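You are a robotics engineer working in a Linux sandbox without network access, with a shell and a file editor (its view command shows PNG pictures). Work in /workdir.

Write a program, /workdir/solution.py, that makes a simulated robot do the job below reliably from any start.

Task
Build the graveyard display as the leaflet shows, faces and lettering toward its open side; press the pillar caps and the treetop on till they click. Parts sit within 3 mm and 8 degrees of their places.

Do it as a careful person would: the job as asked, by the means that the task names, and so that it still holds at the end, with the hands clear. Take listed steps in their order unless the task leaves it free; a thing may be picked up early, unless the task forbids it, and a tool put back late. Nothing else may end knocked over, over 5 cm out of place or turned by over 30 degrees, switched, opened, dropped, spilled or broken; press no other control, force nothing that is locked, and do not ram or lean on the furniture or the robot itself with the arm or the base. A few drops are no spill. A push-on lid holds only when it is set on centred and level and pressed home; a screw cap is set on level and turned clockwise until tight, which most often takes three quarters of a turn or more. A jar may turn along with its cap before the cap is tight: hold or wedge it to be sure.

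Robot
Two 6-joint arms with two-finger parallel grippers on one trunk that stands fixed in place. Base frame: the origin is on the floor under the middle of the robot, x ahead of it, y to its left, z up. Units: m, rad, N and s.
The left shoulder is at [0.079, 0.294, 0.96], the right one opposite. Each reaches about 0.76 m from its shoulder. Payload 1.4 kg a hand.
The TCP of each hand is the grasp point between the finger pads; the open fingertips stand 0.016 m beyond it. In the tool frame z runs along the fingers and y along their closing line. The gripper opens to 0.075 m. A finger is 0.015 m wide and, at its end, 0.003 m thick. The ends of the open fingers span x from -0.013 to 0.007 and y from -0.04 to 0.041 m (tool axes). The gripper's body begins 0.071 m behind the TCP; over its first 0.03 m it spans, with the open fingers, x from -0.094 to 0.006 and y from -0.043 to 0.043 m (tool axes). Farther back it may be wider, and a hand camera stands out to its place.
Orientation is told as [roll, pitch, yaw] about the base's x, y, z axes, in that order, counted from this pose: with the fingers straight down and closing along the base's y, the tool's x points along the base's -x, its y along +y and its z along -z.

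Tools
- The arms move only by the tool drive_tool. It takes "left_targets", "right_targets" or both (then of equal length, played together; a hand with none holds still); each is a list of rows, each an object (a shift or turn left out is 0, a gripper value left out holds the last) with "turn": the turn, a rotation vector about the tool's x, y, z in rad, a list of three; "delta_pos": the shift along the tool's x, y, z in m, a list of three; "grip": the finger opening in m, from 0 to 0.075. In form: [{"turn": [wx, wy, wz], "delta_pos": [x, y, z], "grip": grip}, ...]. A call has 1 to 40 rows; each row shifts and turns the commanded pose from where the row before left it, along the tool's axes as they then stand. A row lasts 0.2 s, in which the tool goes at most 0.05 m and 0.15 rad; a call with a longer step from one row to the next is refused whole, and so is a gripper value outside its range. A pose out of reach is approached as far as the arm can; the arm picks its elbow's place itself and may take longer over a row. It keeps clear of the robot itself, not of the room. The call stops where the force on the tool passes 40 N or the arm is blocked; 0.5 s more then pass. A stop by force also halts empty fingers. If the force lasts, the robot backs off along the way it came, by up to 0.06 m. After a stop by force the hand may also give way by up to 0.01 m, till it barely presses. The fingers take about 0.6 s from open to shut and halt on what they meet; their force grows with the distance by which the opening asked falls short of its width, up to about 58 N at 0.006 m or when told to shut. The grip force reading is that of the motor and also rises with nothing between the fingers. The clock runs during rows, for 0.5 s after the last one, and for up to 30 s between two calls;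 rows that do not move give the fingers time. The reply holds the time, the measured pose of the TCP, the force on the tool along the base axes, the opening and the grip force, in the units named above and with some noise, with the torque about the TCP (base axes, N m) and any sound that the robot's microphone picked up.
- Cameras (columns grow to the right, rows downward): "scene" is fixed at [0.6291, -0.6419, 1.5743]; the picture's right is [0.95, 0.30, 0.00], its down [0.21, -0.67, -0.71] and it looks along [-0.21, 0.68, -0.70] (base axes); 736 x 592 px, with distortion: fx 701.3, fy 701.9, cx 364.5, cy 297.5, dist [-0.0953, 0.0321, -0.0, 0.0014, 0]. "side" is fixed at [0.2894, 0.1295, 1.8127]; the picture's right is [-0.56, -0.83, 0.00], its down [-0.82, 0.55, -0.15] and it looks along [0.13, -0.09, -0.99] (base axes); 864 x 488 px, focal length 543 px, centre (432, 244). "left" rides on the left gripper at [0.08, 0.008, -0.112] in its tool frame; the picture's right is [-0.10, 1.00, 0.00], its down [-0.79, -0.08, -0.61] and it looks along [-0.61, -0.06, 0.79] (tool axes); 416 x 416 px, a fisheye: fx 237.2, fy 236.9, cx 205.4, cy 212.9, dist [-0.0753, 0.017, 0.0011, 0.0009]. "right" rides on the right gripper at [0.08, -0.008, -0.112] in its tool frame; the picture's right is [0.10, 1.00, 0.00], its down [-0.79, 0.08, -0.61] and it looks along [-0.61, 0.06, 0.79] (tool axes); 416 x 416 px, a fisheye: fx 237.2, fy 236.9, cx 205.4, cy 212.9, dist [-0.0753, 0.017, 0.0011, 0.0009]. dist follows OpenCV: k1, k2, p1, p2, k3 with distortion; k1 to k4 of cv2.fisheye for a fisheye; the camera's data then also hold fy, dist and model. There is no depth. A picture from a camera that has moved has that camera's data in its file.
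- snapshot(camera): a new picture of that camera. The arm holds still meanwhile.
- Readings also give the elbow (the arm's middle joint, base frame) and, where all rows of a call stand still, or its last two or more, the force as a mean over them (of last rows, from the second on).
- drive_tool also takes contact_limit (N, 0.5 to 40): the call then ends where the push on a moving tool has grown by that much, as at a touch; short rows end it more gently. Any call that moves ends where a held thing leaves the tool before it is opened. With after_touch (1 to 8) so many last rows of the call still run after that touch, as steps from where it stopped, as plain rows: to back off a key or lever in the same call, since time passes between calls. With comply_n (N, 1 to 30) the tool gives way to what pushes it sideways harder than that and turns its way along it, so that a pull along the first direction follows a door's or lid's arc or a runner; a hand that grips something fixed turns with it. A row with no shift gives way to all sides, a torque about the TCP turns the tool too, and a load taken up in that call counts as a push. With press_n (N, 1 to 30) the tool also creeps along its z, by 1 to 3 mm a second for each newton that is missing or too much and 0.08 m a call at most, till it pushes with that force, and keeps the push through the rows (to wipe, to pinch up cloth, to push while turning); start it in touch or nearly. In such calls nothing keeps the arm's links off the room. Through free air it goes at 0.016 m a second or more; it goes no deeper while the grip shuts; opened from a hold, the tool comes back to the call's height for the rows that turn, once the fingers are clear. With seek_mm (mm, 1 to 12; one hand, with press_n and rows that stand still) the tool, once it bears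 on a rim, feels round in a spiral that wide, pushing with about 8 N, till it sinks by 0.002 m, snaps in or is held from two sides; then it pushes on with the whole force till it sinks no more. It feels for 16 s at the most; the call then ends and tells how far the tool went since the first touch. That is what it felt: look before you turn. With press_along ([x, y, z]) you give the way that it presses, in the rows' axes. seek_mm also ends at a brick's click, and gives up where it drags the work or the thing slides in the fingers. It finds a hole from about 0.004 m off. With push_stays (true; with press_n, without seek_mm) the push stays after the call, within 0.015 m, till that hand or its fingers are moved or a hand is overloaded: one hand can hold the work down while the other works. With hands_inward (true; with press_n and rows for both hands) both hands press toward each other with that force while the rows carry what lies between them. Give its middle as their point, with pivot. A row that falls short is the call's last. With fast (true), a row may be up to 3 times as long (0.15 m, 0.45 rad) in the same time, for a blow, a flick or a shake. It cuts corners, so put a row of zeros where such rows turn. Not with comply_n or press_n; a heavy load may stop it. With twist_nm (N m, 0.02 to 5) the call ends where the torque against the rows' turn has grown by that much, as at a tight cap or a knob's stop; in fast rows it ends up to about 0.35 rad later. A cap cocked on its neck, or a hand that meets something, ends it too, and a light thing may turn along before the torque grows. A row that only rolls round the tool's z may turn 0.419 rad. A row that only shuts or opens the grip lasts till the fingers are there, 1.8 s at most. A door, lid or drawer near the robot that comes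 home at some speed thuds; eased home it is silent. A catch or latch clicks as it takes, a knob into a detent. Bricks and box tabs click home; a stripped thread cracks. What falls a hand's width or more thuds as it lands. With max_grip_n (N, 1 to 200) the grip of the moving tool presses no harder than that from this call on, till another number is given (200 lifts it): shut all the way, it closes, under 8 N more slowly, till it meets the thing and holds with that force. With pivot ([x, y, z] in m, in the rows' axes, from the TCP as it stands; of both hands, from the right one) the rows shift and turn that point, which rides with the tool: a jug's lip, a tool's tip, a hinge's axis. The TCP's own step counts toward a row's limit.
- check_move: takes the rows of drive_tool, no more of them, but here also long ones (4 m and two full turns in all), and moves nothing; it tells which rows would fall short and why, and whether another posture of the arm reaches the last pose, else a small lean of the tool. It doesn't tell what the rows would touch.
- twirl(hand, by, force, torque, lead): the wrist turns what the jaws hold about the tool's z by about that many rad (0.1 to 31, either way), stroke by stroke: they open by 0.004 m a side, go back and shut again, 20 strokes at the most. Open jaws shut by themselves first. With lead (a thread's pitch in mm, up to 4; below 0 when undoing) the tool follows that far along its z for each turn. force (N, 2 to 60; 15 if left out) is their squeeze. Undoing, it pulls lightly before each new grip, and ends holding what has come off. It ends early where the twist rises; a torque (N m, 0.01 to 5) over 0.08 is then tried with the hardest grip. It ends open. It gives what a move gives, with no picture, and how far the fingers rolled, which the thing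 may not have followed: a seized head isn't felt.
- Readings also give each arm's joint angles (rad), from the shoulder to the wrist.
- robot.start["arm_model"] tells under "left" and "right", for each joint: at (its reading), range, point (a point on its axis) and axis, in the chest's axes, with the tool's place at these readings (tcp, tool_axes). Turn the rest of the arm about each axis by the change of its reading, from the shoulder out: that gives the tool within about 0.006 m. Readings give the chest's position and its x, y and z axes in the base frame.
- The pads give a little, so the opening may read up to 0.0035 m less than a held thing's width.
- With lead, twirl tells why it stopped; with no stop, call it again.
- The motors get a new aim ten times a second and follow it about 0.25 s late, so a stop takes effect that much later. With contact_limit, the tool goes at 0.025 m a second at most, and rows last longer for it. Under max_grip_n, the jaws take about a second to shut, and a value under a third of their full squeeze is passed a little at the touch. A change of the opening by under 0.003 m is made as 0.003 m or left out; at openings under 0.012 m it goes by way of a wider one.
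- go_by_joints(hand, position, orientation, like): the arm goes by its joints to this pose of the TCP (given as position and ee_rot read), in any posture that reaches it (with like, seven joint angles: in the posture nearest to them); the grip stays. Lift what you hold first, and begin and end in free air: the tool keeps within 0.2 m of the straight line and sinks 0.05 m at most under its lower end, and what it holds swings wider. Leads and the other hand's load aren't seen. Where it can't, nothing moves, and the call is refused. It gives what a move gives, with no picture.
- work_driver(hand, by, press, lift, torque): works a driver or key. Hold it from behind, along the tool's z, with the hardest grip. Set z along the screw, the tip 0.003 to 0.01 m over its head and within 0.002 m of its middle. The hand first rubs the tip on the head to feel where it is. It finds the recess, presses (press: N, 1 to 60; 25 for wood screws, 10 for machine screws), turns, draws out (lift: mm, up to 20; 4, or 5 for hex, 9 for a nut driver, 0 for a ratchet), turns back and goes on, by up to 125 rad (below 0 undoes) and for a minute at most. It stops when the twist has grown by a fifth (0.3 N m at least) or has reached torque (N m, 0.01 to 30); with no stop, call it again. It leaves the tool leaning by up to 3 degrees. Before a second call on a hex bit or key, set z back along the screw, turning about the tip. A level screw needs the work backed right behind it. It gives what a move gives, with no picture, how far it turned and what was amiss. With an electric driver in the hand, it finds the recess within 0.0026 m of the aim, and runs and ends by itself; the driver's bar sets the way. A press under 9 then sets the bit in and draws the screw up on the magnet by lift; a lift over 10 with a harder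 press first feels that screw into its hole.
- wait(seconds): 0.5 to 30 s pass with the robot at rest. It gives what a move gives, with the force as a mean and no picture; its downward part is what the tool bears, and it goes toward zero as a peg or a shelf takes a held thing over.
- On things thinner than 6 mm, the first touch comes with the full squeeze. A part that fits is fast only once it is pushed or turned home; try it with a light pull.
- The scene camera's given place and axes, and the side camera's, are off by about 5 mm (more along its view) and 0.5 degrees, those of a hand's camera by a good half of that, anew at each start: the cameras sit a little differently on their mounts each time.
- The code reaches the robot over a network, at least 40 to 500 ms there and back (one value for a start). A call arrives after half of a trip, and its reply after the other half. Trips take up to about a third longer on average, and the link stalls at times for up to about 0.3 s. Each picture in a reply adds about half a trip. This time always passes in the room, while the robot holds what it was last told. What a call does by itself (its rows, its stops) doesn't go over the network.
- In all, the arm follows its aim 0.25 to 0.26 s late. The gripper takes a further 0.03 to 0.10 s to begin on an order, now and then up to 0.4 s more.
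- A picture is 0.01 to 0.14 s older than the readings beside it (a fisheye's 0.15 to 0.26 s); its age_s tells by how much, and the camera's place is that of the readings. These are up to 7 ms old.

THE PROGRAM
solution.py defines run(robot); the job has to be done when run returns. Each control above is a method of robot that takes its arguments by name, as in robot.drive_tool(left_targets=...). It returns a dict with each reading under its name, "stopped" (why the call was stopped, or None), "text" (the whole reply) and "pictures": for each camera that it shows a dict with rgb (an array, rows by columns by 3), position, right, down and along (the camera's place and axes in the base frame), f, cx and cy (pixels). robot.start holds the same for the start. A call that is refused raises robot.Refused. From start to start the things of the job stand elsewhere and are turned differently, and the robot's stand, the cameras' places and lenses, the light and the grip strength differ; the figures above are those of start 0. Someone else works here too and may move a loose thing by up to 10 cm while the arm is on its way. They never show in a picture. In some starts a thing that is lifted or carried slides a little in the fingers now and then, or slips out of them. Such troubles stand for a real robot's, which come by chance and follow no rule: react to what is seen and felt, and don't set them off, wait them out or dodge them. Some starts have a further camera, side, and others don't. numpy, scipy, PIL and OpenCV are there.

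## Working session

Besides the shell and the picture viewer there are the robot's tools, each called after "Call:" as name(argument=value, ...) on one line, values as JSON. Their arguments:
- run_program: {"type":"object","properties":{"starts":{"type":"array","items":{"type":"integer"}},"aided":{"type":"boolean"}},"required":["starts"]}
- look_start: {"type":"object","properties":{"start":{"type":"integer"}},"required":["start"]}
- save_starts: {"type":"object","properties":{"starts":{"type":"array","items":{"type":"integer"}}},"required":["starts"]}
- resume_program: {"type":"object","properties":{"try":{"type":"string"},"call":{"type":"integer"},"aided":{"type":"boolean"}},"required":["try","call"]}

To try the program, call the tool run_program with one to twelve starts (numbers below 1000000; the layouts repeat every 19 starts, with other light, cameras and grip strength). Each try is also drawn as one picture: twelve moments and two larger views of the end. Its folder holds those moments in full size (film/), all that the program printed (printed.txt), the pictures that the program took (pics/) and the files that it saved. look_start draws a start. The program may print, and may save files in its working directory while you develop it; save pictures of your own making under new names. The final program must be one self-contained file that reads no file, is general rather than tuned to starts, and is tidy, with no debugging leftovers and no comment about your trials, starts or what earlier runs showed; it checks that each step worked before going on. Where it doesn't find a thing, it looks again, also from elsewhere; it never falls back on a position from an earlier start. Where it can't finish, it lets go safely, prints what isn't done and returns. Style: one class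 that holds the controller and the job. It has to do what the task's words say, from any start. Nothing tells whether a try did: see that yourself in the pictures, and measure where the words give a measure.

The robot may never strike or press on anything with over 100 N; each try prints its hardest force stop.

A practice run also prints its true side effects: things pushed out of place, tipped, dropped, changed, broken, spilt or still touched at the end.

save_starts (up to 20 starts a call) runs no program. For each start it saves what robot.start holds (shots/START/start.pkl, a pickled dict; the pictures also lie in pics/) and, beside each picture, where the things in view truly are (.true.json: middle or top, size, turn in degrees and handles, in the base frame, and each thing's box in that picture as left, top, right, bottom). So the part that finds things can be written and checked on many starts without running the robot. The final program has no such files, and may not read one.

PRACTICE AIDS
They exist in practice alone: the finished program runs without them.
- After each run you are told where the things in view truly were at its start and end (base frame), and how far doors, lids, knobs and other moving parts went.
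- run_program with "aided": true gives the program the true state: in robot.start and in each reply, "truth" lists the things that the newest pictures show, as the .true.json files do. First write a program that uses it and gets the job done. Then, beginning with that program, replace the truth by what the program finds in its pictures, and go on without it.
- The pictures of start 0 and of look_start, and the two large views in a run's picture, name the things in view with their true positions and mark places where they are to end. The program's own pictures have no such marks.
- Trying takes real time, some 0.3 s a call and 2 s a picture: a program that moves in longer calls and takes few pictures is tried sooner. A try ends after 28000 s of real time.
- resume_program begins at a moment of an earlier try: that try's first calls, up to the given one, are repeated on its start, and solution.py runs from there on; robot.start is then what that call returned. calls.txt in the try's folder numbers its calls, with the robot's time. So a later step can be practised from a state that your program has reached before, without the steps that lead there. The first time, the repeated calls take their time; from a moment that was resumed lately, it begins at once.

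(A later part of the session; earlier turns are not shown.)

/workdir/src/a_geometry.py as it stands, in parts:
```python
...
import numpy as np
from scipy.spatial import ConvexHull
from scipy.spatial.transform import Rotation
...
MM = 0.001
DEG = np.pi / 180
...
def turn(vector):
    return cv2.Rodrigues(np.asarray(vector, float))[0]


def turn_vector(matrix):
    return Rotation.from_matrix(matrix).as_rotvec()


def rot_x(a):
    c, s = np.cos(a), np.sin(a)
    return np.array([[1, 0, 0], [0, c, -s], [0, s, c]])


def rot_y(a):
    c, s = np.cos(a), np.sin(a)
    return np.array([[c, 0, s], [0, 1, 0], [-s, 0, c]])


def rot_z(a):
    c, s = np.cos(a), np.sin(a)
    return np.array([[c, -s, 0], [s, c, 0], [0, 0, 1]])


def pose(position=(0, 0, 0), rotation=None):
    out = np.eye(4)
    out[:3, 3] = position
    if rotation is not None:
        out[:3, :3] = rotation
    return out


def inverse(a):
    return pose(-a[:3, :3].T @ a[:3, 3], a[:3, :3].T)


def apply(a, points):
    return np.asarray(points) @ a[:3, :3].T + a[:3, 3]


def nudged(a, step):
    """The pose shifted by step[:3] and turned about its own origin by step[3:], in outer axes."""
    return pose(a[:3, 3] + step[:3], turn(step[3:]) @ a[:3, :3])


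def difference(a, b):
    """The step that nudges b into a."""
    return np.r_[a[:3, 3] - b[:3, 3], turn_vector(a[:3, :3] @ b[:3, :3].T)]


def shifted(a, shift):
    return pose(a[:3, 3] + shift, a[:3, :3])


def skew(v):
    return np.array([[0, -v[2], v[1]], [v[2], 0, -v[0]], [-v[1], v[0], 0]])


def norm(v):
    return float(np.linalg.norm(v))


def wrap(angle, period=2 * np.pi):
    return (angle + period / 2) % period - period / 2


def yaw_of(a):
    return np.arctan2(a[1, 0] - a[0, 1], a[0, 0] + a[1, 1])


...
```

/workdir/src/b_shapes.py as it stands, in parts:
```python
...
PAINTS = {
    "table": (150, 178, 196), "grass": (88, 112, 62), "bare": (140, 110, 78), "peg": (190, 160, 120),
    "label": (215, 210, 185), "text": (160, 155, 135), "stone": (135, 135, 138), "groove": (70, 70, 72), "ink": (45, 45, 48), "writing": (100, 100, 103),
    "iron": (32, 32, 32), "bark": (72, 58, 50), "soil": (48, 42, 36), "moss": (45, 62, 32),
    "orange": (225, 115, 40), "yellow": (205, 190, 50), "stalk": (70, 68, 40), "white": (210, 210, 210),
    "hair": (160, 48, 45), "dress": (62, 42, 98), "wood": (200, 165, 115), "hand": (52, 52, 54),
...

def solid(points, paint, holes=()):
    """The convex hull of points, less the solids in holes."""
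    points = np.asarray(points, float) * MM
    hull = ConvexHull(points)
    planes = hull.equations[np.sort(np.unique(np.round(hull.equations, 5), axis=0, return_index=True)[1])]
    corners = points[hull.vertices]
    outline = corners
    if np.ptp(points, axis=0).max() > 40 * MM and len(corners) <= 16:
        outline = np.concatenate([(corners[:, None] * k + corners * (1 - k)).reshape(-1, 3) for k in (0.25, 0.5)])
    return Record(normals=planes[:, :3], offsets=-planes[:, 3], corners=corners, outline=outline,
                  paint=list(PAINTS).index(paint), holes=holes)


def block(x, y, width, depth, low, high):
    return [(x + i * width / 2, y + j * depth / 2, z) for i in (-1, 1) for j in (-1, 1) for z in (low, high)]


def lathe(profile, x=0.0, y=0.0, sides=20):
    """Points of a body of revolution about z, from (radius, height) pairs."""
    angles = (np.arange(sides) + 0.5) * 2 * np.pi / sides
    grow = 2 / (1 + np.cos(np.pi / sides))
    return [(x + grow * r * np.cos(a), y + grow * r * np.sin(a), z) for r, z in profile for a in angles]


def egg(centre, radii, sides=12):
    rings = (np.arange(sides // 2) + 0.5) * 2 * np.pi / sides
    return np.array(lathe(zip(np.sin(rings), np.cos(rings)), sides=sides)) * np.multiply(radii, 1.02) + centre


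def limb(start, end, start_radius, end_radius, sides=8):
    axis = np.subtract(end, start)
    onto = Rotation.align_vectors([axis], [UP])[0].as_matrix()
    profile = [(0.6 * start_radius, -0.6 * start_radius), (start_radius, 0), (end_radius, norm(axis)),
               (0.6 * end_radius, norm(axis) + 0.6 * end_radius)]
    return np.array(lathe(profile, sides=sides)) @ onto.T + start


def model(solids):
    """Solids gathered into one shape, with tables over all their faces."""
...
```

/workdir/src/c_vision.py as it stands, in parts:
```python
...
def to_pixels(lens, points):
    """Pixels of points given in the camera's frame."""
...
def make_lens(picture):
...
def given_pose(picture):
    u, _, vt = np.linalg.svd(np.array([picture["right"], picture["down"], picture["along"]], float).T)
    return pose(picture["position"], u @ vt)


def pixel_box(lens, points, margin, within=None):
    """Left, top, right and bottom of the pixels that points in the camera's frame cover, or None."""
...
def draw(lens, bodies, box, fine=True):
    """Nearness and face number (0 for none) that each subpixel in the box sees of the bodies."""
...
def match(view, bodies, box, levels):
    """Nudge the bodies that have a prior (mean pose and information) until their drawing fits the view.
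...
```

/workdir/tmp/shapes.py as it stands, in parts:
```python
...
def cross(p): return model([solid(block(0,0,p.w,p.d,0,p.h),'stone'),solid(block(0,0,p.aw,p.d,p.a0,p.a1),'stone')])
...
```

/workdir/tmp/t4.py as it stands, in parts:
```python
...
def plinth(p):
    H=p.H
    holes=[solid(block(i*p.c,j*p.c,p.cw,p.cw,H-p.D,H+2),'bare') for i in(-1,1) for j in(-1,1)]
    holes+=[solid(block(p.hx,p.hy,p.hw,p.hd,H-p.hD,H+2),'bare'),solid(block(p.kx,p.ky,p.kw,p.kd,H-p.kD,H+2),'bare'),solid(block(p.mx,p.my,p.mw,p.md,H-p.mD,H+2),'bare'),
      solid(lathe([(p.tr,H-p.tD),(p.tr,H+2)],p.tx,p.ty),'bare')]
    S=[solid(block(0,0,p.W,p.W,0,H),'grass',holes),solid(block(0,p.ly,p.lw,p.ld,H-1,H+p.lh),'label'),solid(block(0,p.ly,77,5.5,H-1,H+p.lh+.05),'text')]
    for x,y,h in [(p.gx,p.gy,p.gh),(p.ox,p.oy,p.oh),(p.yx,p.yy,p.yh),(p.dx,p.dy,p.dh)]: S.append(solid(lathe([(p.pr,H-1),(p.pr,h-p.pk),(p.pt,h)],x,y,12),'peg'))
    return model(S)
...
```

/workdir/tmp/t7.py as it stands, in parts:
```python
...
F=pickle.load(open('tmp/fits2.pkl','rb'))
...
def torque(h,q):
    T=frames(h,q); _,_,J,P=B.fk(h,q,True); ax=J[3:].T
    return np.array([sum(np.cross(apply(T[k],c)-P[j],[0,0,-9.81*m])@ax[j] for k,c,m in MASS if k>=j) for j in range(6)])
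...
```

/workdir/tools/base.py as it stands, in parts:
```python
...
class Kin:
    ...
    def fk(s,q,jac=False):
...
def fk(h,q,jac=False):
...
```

```bash
cd /workdir; python - <<'E'
s=open('src/b_shapes.py').read()
s=s[:s.index('def solid(')]+'''def solid(points, paint, holes=()):
    """The convex hull of points, less the solids in holes."""
    points = np.asarray(points, float) * MM
    hull = ConvexHull(points)
    planes = hull.equations[np.sort(np.unique(np.round(hull.equations, 5), axis=0, return_index=True)[1])]
    corners = points[hull.vertices]
    outline = corners
    if np.ptp(points, axis=0).max() > 40 * MM and len(corners) <= 16:
        outline = np.concatenate([(corners[:, None] * k + corners * (1 - k)).reshape(-1, 3) for k in (0.25, 0.5)])
    return Record(normals=planes[:, :3], offsets=-planes[:, 3], corners=corners, outline=outline,
                  triangles=points[hull.simplices], paint=list(PAINTS).index(paint), holes=holes)


def moved(solids, place):
    out = []
    for part in solids:
        normals = part.normals @ place[:3, :3].T
        out.append(Record(normals=normals, offsets=part.offsets + normals @ place[:3, 3],
                          corners=apply(place, part.corners), outline=apply(place, part.outline),
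                          triangles=apply(place, part.triangles), paint=part.paint,
                          holes=moved(part.holes, place)))
    return out


'''+s[s.index('def block('):].rstrip()+'''


def thinned(points, spacing):
    return points[np.unique(np.round(points / spacing), axis=0, return_index=True)[1]]


def skin(shape, spacing):
    """Points all over the outside of a shape."""
    points = [shape.corners]
    for triangle in np.concatenate([part.triangles for part in shape.solids]):
        count = int(np.ptp(triangle, axis=0).max() / (0.7 * spacing)) + 1
        if count > 1:
            i, j = np.triu_indices(count + 1)
            points.append(np.stack([i, j - i, count - j], 1) @ triangle / count)
    return thinned(np.concatenate(points), spacing)


def depth_outside(solids, points):
    """How far each point lies outside the nearest of the solids (a little less near their edges)."""
    return np.min([(part.normals @ points.T - part.offsets[:, None]).max(0) for part in solids], 0)
'''
open('src/b_shapes.py','w').write(s+'\n\n')
E
cat > src/b_things.py <<'E'
def plinth_shape():
    pockets = [block(i * 68, j * 68, 18.6, 18.6, 3.5, 17) for i in (-1, 1) for j in (-1, 1)]
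    pockets += [block(4, 38, 31, 10.8, 3.5, 17), block(42, 38, 13, 8.8, 3.5, 17), block(4, 4, 25.2, 33.2, 3.5, 17),
                lathe([(8.5, 3.5), (8.5, 17)], -36, 36)]
    return model([solid(block(0, 0, 168, 168, 0, 15), "grass", [solid(pocket, "bare") for pocket in pockets]),
                  solid(block(0, -74, 84.3, 13.3, 14, 15.5), "label"), solid(block(0, -74, 77, 5.5, 14, 15.55), "text")]
                 + [solid(lathe([(2.7, 14), (2.7, 24.8), (2, 26.6)], x, y, 12), "peg")
                    for x, y in ((-38, -2), (42, -6), (-36, -42), (6, -46))])


def pillar_shape():
    grooves = [solid(block(s * 10.1, 0, 10, 5.2, 11.8, 70), "groove") for s in (-1, 1)]
    grooves += [solid(block(0, s * 10.1, 5.2, 10, 11.8, 70), "groove") for s in (-1, 1)]
    return model([solid(block(0, 0, 18, 18, 0, 10.6), "stone"),
                  solid(block(0, 0, 17.7, 17.7, 9.6, 57.2), "stone", grooves),
                  solid(lathe([(4.3, 56), (4.3, 61.3), (1.9, 64.3)], sides=10), "stone")])


def cap_shape():
    return model([solid(lathe([(9, 0), (10, 2), (9.5, 6.5), (6, 9.5)], sides=16), "stone"),
                  solid(egg((0, 0, 14), (5.3, 5.3, 5.3)), "stone")])


def headstone_shape():
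    outline = [(15 * np.cos(a), 39.7 + 14.9 * np.sin(a)) for a in np.linspace(0, np.pi, 9)] + [(15, 0), (-15, 0)]
    return model([solid([(x, y, z) for x, z in outline for y in (-5, 5)], "stone"),
                  solid(block(0, -5, 21, 0.2, 37.3, 44.4), "writing")])


def cross_shape():
    return model([solid(block(0, 0, 12, 8, 0, 57.5), "stone"), solid(block(0, 0, 28, 8, 37, 46), "stone")])


def trunk_shape():
    return model([solid(lathe([(7.6, 0), (7.6, 13.6), (6, 61.4)], sides=14), "bark"),
                  solid(lathe([(2.8, 60), (2.8, 68.3), (0.8, 71)], sides=10), "bark")])


def treetop_shape():
    return model([solid(lathe([(7.5, 0), (7.5, 14), (5, 17)], sides=14), "bark")])


def mound_shape():
    moss = np.array(lathe([(1, 20.5), (1, 24), (0.71, 26.5)], sides=12)) * (12, 16.1, 1)
    return model([solid(block(0, 0, 23.8, 32, 0, 21.5), "soil"), solid(moss, "moss")])


def pumpkin_shape(paint, radii, height, top):
    profile = zip(radii, np.array([0, 0.13, 0.36, 0.6, 0.85, 1]) * height)
    return model([solid(lathe(profile, sides=14), paint),
                  solid(lathe([(3.7, height - 2), (1.6, top)], sides=6), "stalk")])


def ghost_shape():
    sheet = solid(lathe([(11.8, 0), (9.7, 27), (8.8, 33), (6.5, 37), (3.5, 39)], sides=16), "white")
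    eyes = [solid(egg((s * 3.85, -8.3, 28.9), (1.7, 1.2, 2.2), 6), "ink") for s in (-1, 1)]
    return model([sheet, solid(egg((0, -9.5, 21.9), (1.8, 1.2, 2.5), 6), "ink")] + eyes)


def doll_shape():
    solids = [solid(lathe([(11.2, 0), (10, 6), (9.6, 20.5)], sides=14), "dress"),
              solid(egg((0, 0.6, 30.9), (11.3, 11.3, 13)), "white"), solid(egg((0, 3.7, 37.3), (13.5, 11, 8)), "hair"),
              solid(lathe([(9.5, 19.5), (8.5, 22)], sides=10), "white")]
    for s in (-1, 1):
        solids += [solid(limb((s * 7.5, -0.5, 19.8), (s * 9.5, -6.7, 9.6), 2.8, 2.8, 6), "white"),
                   solid(limb((s * 5, -6, 5.6), (s * 7.5, -14.4, 4.6), 2.5, 2.5, 6), "white"),
                   solid(egg((s * 7.8, -16.1, 6), (3.5, 2.4, 1.5), 6), "ink")]
    return model(solids)


def fence_shape():
    solids = [solid(block(s * 59.7, 0, 5.6, 3.6, 0, 44), "iron") for s in (-1, 1)]
    solids += [solid(block(0, 0, 123, 4, low, high), "iron") for low, high in ((4, 8), (30, 33.3))]
    for x in np.arange(-5, 6) * 9.83:
        solids += [solid(block(x, 0, 1.9, 1.9, 4, 39.2), "iron"),
                   solid(block(x, 0, 3.9, 1.9, 39, 39.2) + [(x, 0, 44)], "iron")]
    return model(solids)


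def rack_shape():
    slots = [solid(block(0, k * 38.2, 128, 5.6, 4, 30), "bare") for k in (-1, 0, 1)]
    return model([solid(block(0, 0, 142.6, 107.4, 0, 14.6), "wood", slots)])


def stand_shape():
    slots = [block(-51.9, 0, 31.4, 11, 4, 30), block(7.5, 0, 14, 9, 4, 30), lathe([(8.7, 4), (8.7, 30)], 61.8, 0, 14)]
    return model([solid(block(0, 0, 156, 40, 0, 13), "wood", [solid(slot, "bare") for slot in slots])])


def hand_shape(side, gap):
    """The two fingers and their slides, in the tool's frame."""
    def section(z, outer, far, inner):
        return [(x, y, z) for x in (6.3, far) for y in (inner, outer)]

    def slab(x0, x1, y0, y1, z0, z1):
        return [(x, y, z) for x in (x0, x1) for y in (y0, y1) for z in (z0, z1)]

    def finger(points, s):
        return solid([(x, side * s * (gap / MM / 2 + y), z) for x, y, z in points], "hand")

    solids = []
    knuckle = section(-4.3, 5.3, -20.9, 0.6)
    for s, upper in ((1, section(-51.3, 24, -59.5, 3.2) + section(-70.7, 24.5, -75.5, 4.2)),
                     (-1, section(-55.1, 25.8, -62.6, 3.4) + section(-62.7, 25.3, -68.9, 3.8))):
        solids += [finger(section(15.5, 2.75, -4.8, 0.4) + section(9.3, 4.5, -10.9, 0.5) + knuckle, s),
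                   finger(knuckle + upper, s)]
    return model(solids + [finger(slab(7, -12, -34.6, 5, -64.5, -70.7), 1), finger(slab(7, -12, -34.6, -6, -70.7, -78), 1),
                           finger(slab(-80, 0, 4, 24.5, -70.7, -66.7), 1)])


PALM = model([solid(block(-40, 0, 96, 92, -99, -73), "hand"), solid(lathe([(33, -95), (33, -170)], -44, 0, 12), "hand")])


E
cat > src/d_arms.py <<'E'
# ---------------------------------------------------------------- the arms

JOINT_LOW = np.array([-2.583, -1.536, 0.035, -1.536, 0.035, -2.059])
JOINT_HIGH = np.array([3.019, 2.059, 3.054, 1.536, 3.107, 2.059])
JOINT_READINGS = [0, 1, 3, 4, 5, 6]
JOINT_LAG = np.array([4.0, 16.0, 10.0, 9.5, 9.5, 7.3]) * 1e-3
UPPER_ARM, FOREARM, ELBOW_BEND = 0.264, np.hypot(0.245, 0.06), np.arctan2(0.06, 0.245)
WRIST_TO_TOOL = np.array([0.044, 0, 0.1664])
LINK_MASSES = [(1, (0, 0, 0.13), 1.2), (2, (-0.05, 0, 0.12), 0.9), (3, (0, 0, 0.06), 0.4), (4, (0, 0, 0.03), 0.35),
               (5, (0.005, 0, 0.07), 0.7)]
CAMERA_MOUNTS = {1: pose((0.08, 0.008, -0.1116), turn((-0.4950, -0.5468, 1.6012))),
                 -1: pose((0.08, -0.008, -0.1116), turn((-0.5330, -0.4824, 1.4158)))}
DOWNWARD = np.diag([-1.0, 1.0, -1.0])

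# What lies between a joint's reading and its true angle, in mrad, as mean and spread: wander with the
# posture, offset, sag per N m, play against the last motion, and play taken up by the wrist's weight.
FLAW_MEANS = np.r_[np.zeros(12), 0.74, 0, 5, 6, -2.7, -0.8, -0.1, -0.4, -1.2, -0.8, 2.2, 0.9, 0.7] * 1e-3
FLAW_SPREADS = np.r_[0.6, 0.6, 0.7, 1.5, 1.5, 1.5, 7, 9, 9, 40, 25, 40, 0.3, 0.7, 1.4, 6, 0.9, 0.5, 0.4, 0.6, 0.8, 0.8,
                     1, 0.7, 0.7] * 1e-3


def arm_root(side):
    return pose((0.06, 0.3 * side, 0.96))


def arm_frames(side, q):
    """The frames of the six joints and of the tool, from the arm's root."""
    steps = [pose((0, 0, 0), rot_z(-side * q[0])), pose((0.02, 0, 0), rot_y(q[1])),
             pose((0, 0, UPPER_ARM), rot_y(q[2])), pose((-0.06, 0, 0.245), rot_y(q[3])),
             pose((0, 0, 0.074), rot_x(-side * (q[4] - np.pi / 2))), pose((0, 0, 0), rot_z(-side * q[5])),
             pose(WRIST_TO_TOOL)]
    frames = [steps[0]]
    for step in steps[1:]:
        frames.append(frames[-1] @ step)
    return np.array(frames)


def joint_axes(side, frames):
    return np.array([-side * UP, frames[1, :3, 1], frames[2, :3, 1], frames[3, :3, 1], -side * frames[4, :3, 0],
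                     -side * frames[5, :3, 2]])


def arm_jacobian(side, frames):
    axes = joint_axes(side, frames)
    return np.vstack([np.cross(axes, frames[6, :3, 3] - frames[:6, :3, 3]).T, axes.T])


def solve_arm(side, tools):
    """Joint angles for tool poses given from the arm's root, and how much the stretched arm has to spare."""
    turns = tools[..., :3, :3]
    wrist = tools[..., :3, 3] - turns @ WRIST_TO_TOOL
    bearing = np.arctan2(wrist[..., 1], wrist[..., 0])
    c, s = np.cos(bearing)[..., None], np.sin(bearing)[..., None]
    ahead, across = c * turns[..., 0, :] + s * turns[..., 1, :], c * turns[..., 1, :] - s * turns[..., 0, :]
    swing = np.arcsin(np.clip(-across[..., 2], -1, 1))
    pitch = np.arctan2(ahead[..., 2], turns[..., 2, 2]) % (2 * np.pi)
    roll = np.arctan2(across[..., 0], across[..., 1])
    x = np.hypot(wrist[..., 0], wrist[..., 1]) - 0.02 - 0.074 * np.sin(pitch)
    y = wrist[..., 2] - 0.074 * np.cos(pitch)
    span = np.hypot(x, y)
    bend = np.arccos(np.clip((span ** 2 - UPPER_ARM ** 2 - FOREARM ** 2) / (2 * UPPER_ARM * FOREARM), -1, 1))
    shoulder = np.arctan2(x, y) - np.arctan2(FOREARM * np.sin(bend), UPPER_ARM + FOREARM * np.cos(bend))
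    q = np.stack([-side * bearing, shoulder, bend + ELBOW_BEND, pitch - shoulder - bend - ELBOW_BEND,
                  np.pi / 2 - side * swing, -side * roll], -1)
    return q, UPPER_ARM + FOREARM - span


def flaw_table(side, q, way):
    """The matrix that turns an arm's flaws into errors of its joint angles."""
    frames = arm_frames(side, q)
    moments = np.zeros((6, 3))
    for link, centre, mass in LINK_MASSES:
        moments[:link + 1] += 9.81 * mass * (apply(frames[link], centre) - frames[:link + 1, :3, 3])
    axes = joint_axes(side, frames)
    load = moments[:, 0] * axes[:, 1] - moments[:, 1] * axes[:, 0]
    return np.hstack([np.eye(6), np.eye(6), np.diag(load)[:, 1:5], np.diag(way), np.diag(np.tanh(load / 0.03))[:, 3:]])


def hand_turn(bearing, tilt):
    """A hand that points down, then is tilted so that its fingers reach out toward the bearing."""
    return rot_z(bearing) @ rot_y(-tilt) @ DOWNWARD


def lever(offset):
    """The matrix that carries a nudge about one point over to a point this far from it."""
    out = np.eye(6)
    out[:3, 3:] = -skew(offset)
    return out


def both(rotation):
    return np.kron(np.eye(2), rotation)


E
cat > tmp/t14.py <<'E'
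exec(open('/workdir/tmp/t7.py').read().split("def free6")[0])
rng=np.random.default_rng(0)
for side,h in((1,'left'),(-1,'right')):
    q=np.array([.3,.5,1.5,.8,1.3,.4])+rng.normal(0,.3,6); F=arm_frames(side,q); p,R,J,_=B.fk(h,q,True)
    print(np.abs(arm_root(side)@F[6]-pose(p,R)).max(),np.abs(arm_jacobian(side,F)-J).max(),np.abs(solve_arm(side,F[6])[0]-q).max(),np.abs(flaw_table(side,q,np.ones(6))[1:5,12:16].diagonal()-torque(h,q)[1:5]).max())
t=time.time(); [flaw_table(side,q,np.ones(6)) for _ in range(100)]; print((time.time()-t)*10,'ms')
t=time.time(); print([len(skin(f(),.0035)) for f in (plinth_shape,pillar_shape,fence_shape,doll_shape,rack_shape)],time.time()-t)
t=time.time(); hand_shape(1,.03); print(time.time()-t)
E
python tmp/t14.py
```

```text
4.440892098500626e-16 4.440892098500626e-16 4.440892098500626e-16 1.6930901125533637e-15
2.220446049250313e-16 1.3877787807814457e-16 4.440892098500626e-16 1.7763568394002505e-15
0.08550405502319336 ms
[5466, 500, 763, 499, 2962] 0.10078692436218262
0.0016863346099853516
```

```bash
cd /workdir; cat > src/e_core.py <<'E'
# ---------------------------------------------------------------- the controller and the job

class Builder:
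    """Builds the graveyard display. One filter estimates the arms' flaws and the places of all things."""

    def __init__(self, robot):
        self.robot = robot
        self.covariance = np.zeros((0, 0))
        self.frames = []
        self.things = []
        self.plinth = None
        self.arms = [self.add_arm("left", 1), self.add_arm("right", -1)]
        self.read(robot.start)

    # ------------------------------------------------------------ estimation

    def add_state(self, covariance):
        first = len(self.covariance)
        self.covariance = block_diag(self.covariance, covariance)
        return slice(first, len(self.covariance))

    def add_frame(self, parent, place, spreads):
        frame = Record(slot=self.add_state(np.diag(np.square(spreads))), parent=parent, place=place)
        self.frames.append(frame)
        return frame

    def add_arm(self, name, side):
        start = self.robot.start
        angles = np.array(start[name + "_joint angles"])[JOINT_READINGS]
        arm = Record(slot=self.add_state(np.diag(FLAW_SPREADS ** 2)), name=name, side=side, flaws=FLAW_MEANS.copy(),
                     angles=angles, command=angles, doubt=0.3, way=np.zeros(6), bias=np.zeros(3), held=None,
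                     lens=make_lens(start["pictures"][name]), cast=np.ones(3), palm=None)
        arm.root = self.add_frame(None, nudged(arm_root(side), np.array([0, 0, 0, 0, -0.011, 0])),
                                  [1 * MM, 1 * MM, 3 * MM, 0.007, 0.007, 0.001])
        arm.camera = self.add_frame(arm, CAMERA_MOUNTS[side], [3.5 * MM, 3.5 * MM, 4.5 * MM, 0.005, 0.005, 0.005])
        return arm

    def add_thing(self, kind, place, spreads):
        thing = self.add_frame(None, place, spreads)
        thing.kind, thing.shape = kind, kind.shape
        self.things.append(thing)
        return thing

    def locate(self, frame):
        """The pose of a frame (of an arm: its tool) in the room, and how it depends on the filter's state."""
        if frame is None:
            return np.eye(4), np.zeros((6, len(self.covariance)))
        if hasattr(frame, "angles"):
            table = flaw_table(frame.side, frame.angles, frame.way)
            joints = arm_frames(frame.side, frame.angles + table @ frame.flaws)
            parent, local, own = frame.root, joints[6], arm_jacobian(frame.side, joints) @ table
        else:
            parent, local, own = frame.parent, frame.place, np.eye(6)
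        base, jacobian = self.locate(parent)
        place = base @ local
        jacobian = lever(place[:3, 3] - base[:3, 3]) @ jacobian
        jacobian[:, frame.slot] = both(base[:3, :3]) @ own
        return place, jacobian

    def where(self, frame):
        return self.locate(frame)[0]

    def relate(self, origin, frame):
        """Like locate, but as seen from another frame."""
        base, base_jacobian = self.locate(origin)
        place, jacobian = self.locate(frame)
        return (inverse(base) @ place,
                both(base[:3, :3].T) @ (jacobian - lever(place[:3, 3] - base[:3, 3]) @ base_jacobian))

    def attach(self, thing, parent):
        thing.place, jacobian = self.relate(parent, thing)
        thing.parent = parent
        self.covariance[thing.slot] = jacobian @ self.covariance
        self.covariance[:, thing.slot] = self.covariance @ jacobian.T

    def loosen(self, thing, spreads):
        self.covariance[thing.slot, thing.slot] += np.diag(np.square(spreads))

    def reset(self, thing, parent, place, spreads):
        thing.parent, thing.place = parent, place
        self.covariance[thing.slot] = self.covariance[:, thing.slot] = 0
        self.loosen(thing, spreads)

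    def fuse(self, sightings):
        """Take in sightings: each gives evidence on the pose of a frame as seen from its origin."""
        information = block_diag(*[s.information for s in sightings])
        total = np.zeros(len(self.covariance))
        for _ in range(3):
            relations = [self.relate(s.origin, s.frame) for s in sightings]
            jacobian = np.vstack([r[1] for r in relations])
            pull = np.concatenate([s.pull + s.information @ difference(s.place, r[0])
                                   for s, r in zip(sightings, relations)])
            shared = self.covariance @ jacobian.T
            gain = shared @ np.linalg.inv(np.eye(len(pull)) + information @ jacobian @ shared)
            step = gain @ (pull + information @ jacobian @ total) - total
            total += step
            for arm in self.arms:
                arm.flaws += step[arm.slot]
            for frame in self.frames:
                frame.place = nudged(frame.place, step[frame.slot])
            if np.abs(step).max() < 0.003:
                break
        self.covariance -= gain @ information @ shared.T
        self.covariance = (self.covariance + self.covariance.T) / 2

    # ------------------------------------------------------------ readings and motion

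    def read(self, reply):
        for arm in self.arms:
            name = arm.name + "_"
            angles = np.array(reply[name + "joint angles"])[JOINT_READINGS]
            arm.position = np.array(reply[name + "position"]) - arm_root(arm.side)[:3, 3]
            frames = arm_frames(arm.side, angles)
            slope = arm_jacobian(arm.side, frames)[:3]
            angles = angles + slope.T @ np.linalg.solve(slope @ slope.T + 0.01 * np.eye(3),
                                                        arm.position - arm.bias - frames[6, :3, 3])
            change = angles - arm.angles
            if np.abs(change).max() > 0.003 or norm(slope @ change) > 0.4 * MM:
                arm.way = np.where(np.abs(change) > 0.003, np.sign(change), arm.way)
                arm.angles = angles
                self.wander(arm, np.exp(-norm(change) / 0.6))
            arm.gap = reply[name + "finger_gap"]
            arm.squeeze = reply[name + "grip_force"]
            arm.force = np.array(reply.get(name + "mean force") or reply[name + "ft_force"])

    def wander(self, arm, kept):
        own = slice(arm.slot.start, arm.slot.start + 6)
        arm.flaws[:6] *= kept
        self.covariance[own] *= kept
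        self.covariance[:, own] *= kept
        self.covariance[own, own] += np.diag((1 - kept * kept) * FLAW_SPREADS[:6] ** 2)

    def readings_for(self, arm, tool, way):
        """The joint readings at which the tool truly has this pose."""
        q = solve_arm(arm.side, inverse(arm.root.place) @ tool)[0]
        return q - flaw_table(arm.side, q - arm.flaws[6:12], way) @ arm.flaws

    def send(self, arm, commands, grip=None, **options):
        """Drive through commanded joint angles, one row each."""
        poses = [arm_frames(arm.side, q)[6] for q in [arm.command] + list(commands)]
        steps = [inverse(a) @ b for a, b in zip(poses, poses[1:])]
        rows = [{"delta_pos": step[:3, 3].round(7).tolist(), "turn": turn_vector(step[:3, :3]).round(7).tolist()}
                for step in steps]
        if grip is not None:
            rows[0]["grip"] = float(grip)
        reply = self.robot.drive_tool(**{arm.name + "_targets": rows}, **options)
        arm.command = commands[-1]
        self.read(reply)
        return reply

    def follow(self, arm, path, rest=0, **options):
        """Move along joint readings, one row each, leading each joint by its friction."""
        way = np.sign(arm.command - arm.angles)
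        commands, before, run = [], arm.angles, np.zeros(6)
        for i, q in enumerate(path):
            ahead = path[min(i + 2, len(path) - 1)] - before
            way = np.where(np.abs(ahead) > 0.002, np.sign(ahead), way)
            run = np.where(way * (q - before) >= 0, run, 0) + q - before
            commands.append(q + way * JOINT_LAG)
            before = q
        commands = self.paced(arm, commands) + commands[-1:] * rest
        for first in range(0, len(commands), 40):
            reply = self.send(arm, commands[first:first + 40], **options)
            if reply["stopped"] or "out of reach" in reply["text"]:
                arm.command, arm.doubt = arm.angles + arm.way * JOINT_LAG, 1.0
                return reply
        arm.command = arm.command + arm.doubt * (np.abs(run) > 0.04) * (arm.angles - path[-1])
        arm.doubt = max(0.15, 0.6 * arm.doubt)
        return reply

    @staticmethod
    def paced(arm, commands):
        """The commands, with others put in where a step is too long for a row."""
        out = [arm.command]
        for q in commands:
            start = out[-1]
            for count in range(1, 99):
                between = np.linspace(start, q, count + 1)
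                poses = [arm_frames(arm.side, b)[6] for b in between]
                steps = np.array([difference(a, b) for a, b in zip(poses, poses[1:])])
                if np.linalg.norm(steps[:, :3], axis=1).max() < 0.045 and np.linalg.norm(steps[:, 3:], axis=1).max() < 0.14:
                    break
            out += list(between[1:])
        return out[1:]

    def swing(self, arm, tool, rest=0, **options):
        """Move the tool to a pose, all joints evenly."""
        goal = self.readings_for(arm, tool, np.zeros(6))
        goal = self.readings_for(arm, tool, np.sign(goal - arm.angles))
        return self.follow(arm, [goal], rest, **options)

    def glide(self, arm, tool, rows=4, rest=0, **options):
        """Move the tool to a pose in a straight line, easing in."""
        start = self.where(arm)
        step = difference(tool, start)
        way = np.sign(self.readings_for(arm, tool, arm.way) - arm.angles)
        shares = np.sin(np.linspace(0, np.pi / 2, rows + 1)[1:])
        return self.follow(arm, [self.readings_for(arm, nudged(start, k * step), way) for k in shares], rest, **options)

    def set_grip(self, arm, gap, **options):
        return self.send(arm, [arm.command], grip=gap, **options)

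    # ------------------------------------------------------------ seeing

    def snapshot(self, arm):
        picture = self.robot.snapshot(camera=arm.name)["pictures"][arm.name]
        tool = inverse(arm_root(arm.side)) @ given_pose(picture) @ inverse(CAMERA_MOUNTS[arm.side])
        arm.angles, arm.bias = solve_arm(arm.side, tool)[0], arm.position - tool[:3, 3]
        view = Record(arm=arm, lens=arm.lens, image=picture["rgb"].astype(np.float32), pose=self.where(arm.camera),
                      cast=arm.cast, usable=arm.lens.usable.copy())
        palm = draw(arm.lens, [Record(shape=PALM, place=inverse(arm.camera.place))], (0, 0, *view.usable.shape), False)
        view.usable &= cv2.dilate((palm[1][0] > 0).astype(np.uint8), np.ones((15, 15))) == 0
        return view

    def study_hand(self, arm):
        """Find how the camera sits on the hand from the fingers in its picture."""
        view = self.snapshot(arm)
        place = inverse(arm.camera.place)
        hand = Record(shape=hand_shape(arm.side, arm.gap), place=place,
                      prior=(place, np.diag(np.array([0.004] * 3 + [0.005] * 3) ** -2)))
        copy = match(view, [hand], (40, 150, 390, 370), [5, 5, 4, 3, 2, 2, 1, 1, 0, 0, 0])
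        self.fuse([sighting(arm.camera, arm, hand.evidence, np.diag(np.array([0.5 * MM] * 3 + [0.003] * 3) ** 2))])
        return view, copy

    def fit(self, view, thing):
        """Fit one thing's model to a view, starting from what the filter expects."""
        arm, lens = view.arm, view.lens
        place, jacobian = self.relate(arm.camera, thing)
        spread = jacobian @ self.covariance @ jacobian.T + np.diag(np.array([0.3 * MM] * 3 + [0.003] * 3) ** 2)
        corners = apply(place, thing.shape.frame)
        values, vectors = np.linalg.eigh(spread)
        doubt = max(np.abs(to_pixels(lens, apply(nudged(place, v), thing.shape.frame)) - to_pixels(lens, corners)).mean()
                    for v in (vectors * np.sqrt(values)).T)
        box = pixel_box(lens, corners, 8 + 4 * min(doubt, 8))
        if box is None:
            return None
        own = list(thing.shape.solids)
        scenery = []
        for other in self.things:
            if other.parent is thing:
                own += moved(other.shape.solids, other.place)
            elif other is not thing:
                seen = inverse(view.pose) @ self.where(other)
                if pixel_box(lens, apply(seen, other.shape.frame), 0, box):
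                    scenery += moved(other.shape.solids, seen)
        body = Record(shape=model(moved(own, np.eye(4))), place=place, prior=(place, np.linalg.inv(4 * spread)))
        bodies = [body, Record(shape=hand_shape(arm.side, arm.gap), place=inverse(arm.camera.place), prior=None)]
        if scenery:
            bodies.append(Record(shape=model(scenery), place=np.eye(4), prior=None))
        levels = [level for level in (8, 8, 6, 6, 4, 4, 3, 2, 2, 1.5) if level < 2.5 * doubt] + [1, 0.5, 0, 0]
        copy = match(view, bodies, box, levels)
        mine = (copy.spread.get(1, 0) > 0.3) & view.usable[box[1]:box[3], box[0]:box[2]]
        if mine.sum() < 30:
            return None
        found = sighting(arm.camera, thing, body.evidence, model_spread(thing, body.place))
        found.misfit = float(np.mean(np.log1p(copy.misfit[mine] / 6)))
        found.copy, found.pixels = copy, int(mine.sum())
        step = difference(body.place, place)
        found.surprise = float(np.sqrt(step @ np.linalg.solve(spread, step)))
        return found

    def look(self, arm, things):
        view = self.snapshot(arm)
        results = []
        for thing in things:
            view.pose = self.where(arm.camera)
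            found = self.fit(view, thing)
            if found and found.misfit < 0.6:
                self.fuse([found])
            results.append(found)
        return view, results
E
cat >> src/c_vision.py <<'E'
def model_spread(thing, place):
    """Covariance of the error that a thing's imperfect model leaves in its fitted pose."""
    middle = apply(place, thing.shape.middle)
    spread = np.diag([(0.08 * MM) ** 2] * 3 + [(0.15 * MM / thing.shape.radius) ** 2] * 3)
    spread[:3, :3] += np.outer(middle, middle) * (0.08 * MM / thing.shape.radius) ** 2
    if thing.kind.turns == ROUND:
        spread[3:, 3:] += np.outer(place[:3, 2], place[:3, 2]) * 100
    back = lever(place[:3, 3] - middle)
    return back @ spread @ back.T


def sighting(origin, frame, evidence, spread):
    """Evidence on a frame's pose as seen from origin, weakened by a further spread."""
    keep = np.linalg.inv(np.eye(6) + evidence.information @ spread)
    information = keep @ evidence.information
    return Record(origin=origin, frame=frame, place=evidence.place, information=(information + information.T) / 2,
                  pull=keep @ evidence.pull)


E
sed -i 's/^from scipy.spatial import ConvexHull/from scipy.linalg import block_diag\nfrom scipy.spatial import ConvexHull/' src/a_geometry.py
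cat >> src/b_things.py <<'E'
TABLE = 0.74
ROUND = 24


def make_kind(name, shape, turns):
    return Record(name=name, shape=shape, turns=turns, points=skin(shape, 0.0035))


KINDS = {kind.name: kind for kind in [
    make_kind("plinth", plinth_shape(), 1), make_kind("rack", rack_shape(), 2), make_kind("stand", stand_shape(), 1),
    make_kind("yellow pumpkin", pumpkin_shape("yellow", (8.2, 9.8, 11.1, 10.9, 8.7, 5.7), 17, 22.1), ROUND),
    make_kind("orange pumpkin", pumpkin_shape("orange", (7, 11.9, 14.4, 14.3, 11.8, 3.5), 22.7, 27.6), ROUND),
    make_kind("mound", mound_shape(), 2), make_kind("cross", cross_shape(), 2),
    make_kind("headstone", headstone_shape(), 1), make_kind("doll", doll_shape(), 1),
    make_kind("ghost", ghost_shape(), 1), make_kind("trunk", trunk_shape(), ROUND),
    make_kind("pillar", pillar_shape(), 4), make_kind("fence", fence_shape(), 2), make_kind("cap", cap_shape(), ROUND),
    make_kind("treetop", treetop_shape(), 1)]}


E
cat > tools/dev.py <<'E'


# ======================= dev harness
import pickle, os
np.set_printoptions(precision=2, suppress=True, linewidth=200)
D6 = np.array([1e3] * 3 + [1 / DEG] * 3)
def extra(r): return [l for l in r['text'].split('\n') if not (l.startswith(('left_', 'right_', 'chest', 't:', 'drive_tool t', 'wait t', 'go_by_joints t')) or 'joints allow' in l)]
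def show(im, s=4, g=0.7):
    im = (255 * (np.clip(im, 0, 255) / 255.) ** g).astype(np.uint8)[::-1, ::-1, ::-1]
    return cv2.resize(im, None, fx=s, fy=s, interpolation=cv2.INTER_CUBIC if s >= 1 else cv2.INTER_AREA)
def trio(v, c, s=3):
    b = c.box; return np.hstack([show(v.image[b[1]:b[3], b[0]:b[2]], s), show(c.painting, s), show(128 + 3 * c.error * v.usable[b[1]:b[3], b[0]:b[2], None], s, 1)])
class Tap:
    def __init__(s, robot): s.r = robot; s.start = robot.start; s.Refused = robot.Refused; s.n = 0; s.log = []; s.truth = robot.start.get('truth'); s.t = 0
    def __getattr__(s, name):
        f = getattr(s.r, name)
        def g(**k):
            r = f(**k); s.n += 1; s.t = r.get('t', s.t)
            if r.get('truth'): s.truth = r['truth']
            s.log.append((s.n, name, k, {a: b for a, b in r.items() if a != 'pictures'}))
            return r
        return g
NAMES = {'plinth': 'plinth', 'yellow': 'yellow pumpkin', 'orange': 'orange pumpkin', 'mound': 'mound', 'cross': 'cross', 'headstone': 'headstone', 'doll': 'doll', 'ghost': 'ghost', 'trunk': 'trunk', 'pillar': 'pillar', 'fence': 'fence'}
def truths(T):
    T = T['things'] if isinstance(T, dict) else T
    return [([v for k, v in NAMES.items() if k in t['name']][0], pose([*t['centre'][:2], t['centre'][2] - t['size'][2] / 2], rot_z(t['yaw'] * DEG))) for t in T]
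class Dev(Builder):
    def __init__(s, robot):
        Builder.__init__(s, Tap(robot))
    def from_truth(s):
        for k, T in truths(s.robot.truth):
            T[2, 3] = TABLE + (.004 if k in ('fence', 'cross', 'trunk') else 0)
            t = s.add_thing(KINDS[k], T, [.003, .003, .0001, .001, .001, .05] if k != 'plinth' else [.003, .003, 1e-5, 1e-4, 1e-4, .02])
            if k == 'plinth': s.plinth = t
        f = s.all('fence'); P = np.mean([t.place for t in f], 0); P = pose([*P[:2, 3], TABLE], f[0].place[:3, :3]); s.add_thing(KINDS['rack'], P, [.002, .002, 1e-4, .001, .001, .02])
        c, t = s.all('cross')[0].place[:3, 3], s.all('trunk')[0].place[:3, 3]; d = (t - c) / norm(t - c)
        s.add_thing(KINDS['stand'], pose([*(c - .0075 * d)[:2], TABLE], rot_z(np.arctan2(d[1], d[0]))), [.002, .002, 1e-4, .001, .001, .02])
    def all(s, k): return [t for t in s.things if t.kind.name == k]
    def say(s, *a): print(s.robot.n, *a)
    def see(s, arm, things, tag=None):
        v, R = s.look(arm, things)
        s.say('see', arm.name, *[f'{t.kind.name} q{f.misfit:.2f} s{f.surprise:.1f}' if f else 'none' for t, f in zip(things, R)])
        if tag:
            for t, f in zip(things, R):
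                if f: b = f.copy.box; cv2.imwrite(f'{s.robot.n:03d}_{tag}_{t.kind.name.split()[0]}.png', trio(v, f.copy, min(4, 420 / max(b[2] - b[0], b[3] - b[1]))))
        return v, R
    def bearing(s, arm, p): d = np.asarray(p)[:2] - arm_root(arm.side)[:2, 3]; return np.arctan2(d[1], d[0])
    def park(s, arm): s.swing(arm, pose([.28, .45 * arm.side, .98], hand_turn(0, .26)))
    def calibrate(s, arm):
        s.swing(arm, pose([.36, .2 * arm.side, 1.03], hand_turn(0, 85 * DEG)), 3); s.study_hand(arm)
        c = s.plinth.place[:3, 3]; a = s.bearing(arm, c)
        for da, t, back, z, roll in ((0, 20, .1, .93, 0), (45, 10, .06, .88, 10), (-45, 10, .06, .88, -10), (-20, 40, .12, .87, 15), (20, 35, .12, .88, -15), (0, 0, .06, .86, 0)):
            b = a + da * DEG; T = pose([c[0] - back * np.cos(b), c[1] - back * np.sin(b), z], hand_turn(b, t * DEG) @ rot_x(roll * DEG))
            q, spare = solve_arm(arm.side, inverse(arm.root.place) @ T)
            if spare < .015 or min((q - JOINT_LOW).min(), (JOINT_HIGH - q).min()) < .1: continue
            s.swing(arm, T, 3); s.see(arm, [s.plinth])
        s.say('flaws', arm.flaws[6:12] * 1e3, 'mount', difference(arm.camera.place, CAMERA_MOUNTS[arm.side]) * D6)
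    def keep(s, tag):
        r = s.robot; s.robot = None; L = [a.lens for a in s.arms]; K = [t.kind for t in s.things]
        for a in s.arms: a.lens = a.lens.blur
        for t in s.things: t.kind = t.kind.name; t.shape = None
        pickle.dump(s.__dict__, open(f'state_{tag}.pkl', 'wb')); s.robot = r
        for a, l in zip(s.arms, L): a.lens = l
        for t, k in zip(s.things, K): t.kind = k; t.shape = k.shape
        s.say('kept', tag)
def restored(cls, robot, path):
    s = cls.__new__(cls); s.__dict__.update(pickle.load(open(path, 'rb'))); s.robot = Tap(robot)
    st = pickle.load(open('/workdir/shots/1/start.pkl', 'rb'))
    for a in s.arms: b = a.lens; a.lens = make_lens(st['pictures'][a.name]); a.lens.blur = b
    for t in s.things: t.kind = KINDS[t.kind]; t.shape = t.kind.shape
    return s
E
cat > tools/mk.sh <<'E'
#!/bin/bash
cd /workdir; (echo "import os; os.environ['OPENBLAS_NUM_THREADS']='1'"; cat src/[a-y]_*.py tools/dev.py $1) > /workdir/solution.py; python -m pyflakes solution.py 2>/dev/null | grep -i undefined; python -c "import ast;ast.parse(open('/workdir/solution.py').read())"
E
cat > tmp/e3.py <<'E'
def run(robot):
    s=Dev(robot); s.from_truth(); L,R=s.arms
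    s.park(L); s.calibrate(R); s.park(R); s.calibrate(L); s.keep('cal')
    p=min(s.all('pillar'),key=lambda t:norm(t.place[:2,3]-[.42,.2]))
    yaw=yaw_of(p.place); a=s.bearing(L,p.place[:3,3]); b=a+wrap(yaw-a,np.pi/2)
    def G(): 
        P=s.where(p); return pose(P[:3,3]+[0,0,.048],hand_turn(b+wrap(yaw_of(P)-b,np.pi/2),0))
    s.swing(L,shifted(G(),[0,0,.08]),grip=.045); s.glide(L,shifted(G(),[0,0,.04]),rest=3); s.see(L,[s.plinth,p],'pre')
    s.say('pillar vs truth',[(difference(p.place,T)*D6) for k,T in truths(s.robot.truth) if k=='pillar' and norm(T[:2,3]-p.place[:2,3])<.02])
    s.glide(L,G(),5,rest=3); s.say('landed',difference(s.where(L),G())*D6); s.see(L,[p],'at')
    r=s.set_grip(L,0); s.say('grip',L.gap,L.squeeze,extra(r),'moved',difference(s.where(L),G())*D6)
    s.attach(p,L); s.loosen(p,[.001,.003,.0003,.02,.02,.05]); s.say('in hand',p.place[:3,3]*1e3,turn_vector(p.place[:3,:3]@DOWNWARD)/DEG)
    s.glide(L,shifted(s.where(L),[0,0,.06]),rest=3); s.see(L,[p],'held'); s.say('in hand',p.place[:3,3]*1e3,turn_vector(p.place[:3,:3]@DOWNWARD)/DEG,L.gap)
    def goal(h,dx=0,dy=0):
        T=s.where(s.plinth)@pose([-.068+dx,-.068+dy,.015+h]); W=s.where(p); return T@pose((0,0,0),rot_z(np.round(wrap(yaw_of(W)-yaw_of(T))/(np.pi/2))*np.pi/2))
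    def err(h): return difference(s.where(p),goal(h))*D6
    s.swing(L,goal(.04)@inverse(p.place)); s.glide(L,goal(.015)@inverse(p.place),rest=3); s.see(L,[s.plinth,p],'over'); s.say('err',err(.015),'in hand',p.place[:3,3]*1e3,turn_vector(p.place[:3,:3]@DOWNWARD)/DEG)
    for k in range(5):
        s.glide(L,goal(.03)@inverse(p.place),3); s.glide(L,goal(.003)@inverse(p.place),5); s.say('err',err(.003),L.force)
    s.send(L,[L.command]*3); s.see(L,[s.plinth,p],'low'); s.say('err',err(.003),'in hand',p.place[:3,3]*1e3)
    s.keep('low')
    r=s.send(L,[L.command]*3,press_n=10,seek_mm=4); s.say('seek',extra(r),r['stopped'],err(0),L.force)
    s.see(L,[s.plinth,p],'in'); s.say('err',err(0),(L.command-L.angles)*1e3)
    r=s.set_grip(L,.035); s.say(extra(r),err(0),L.force); s.attach(p,None); L.command=L.angles
    s.glide(L,shifted(s.where(L),[0,0,.06]),rest=3); s.loosen(p,[.001]*3+[.02]*3); s.see(L,[s.plinth,p],'end'); s.say('err',err(0))
    print(time.process_time())
E
tools/mk.sh tmp/e3.py
```

```text
(no output)
```

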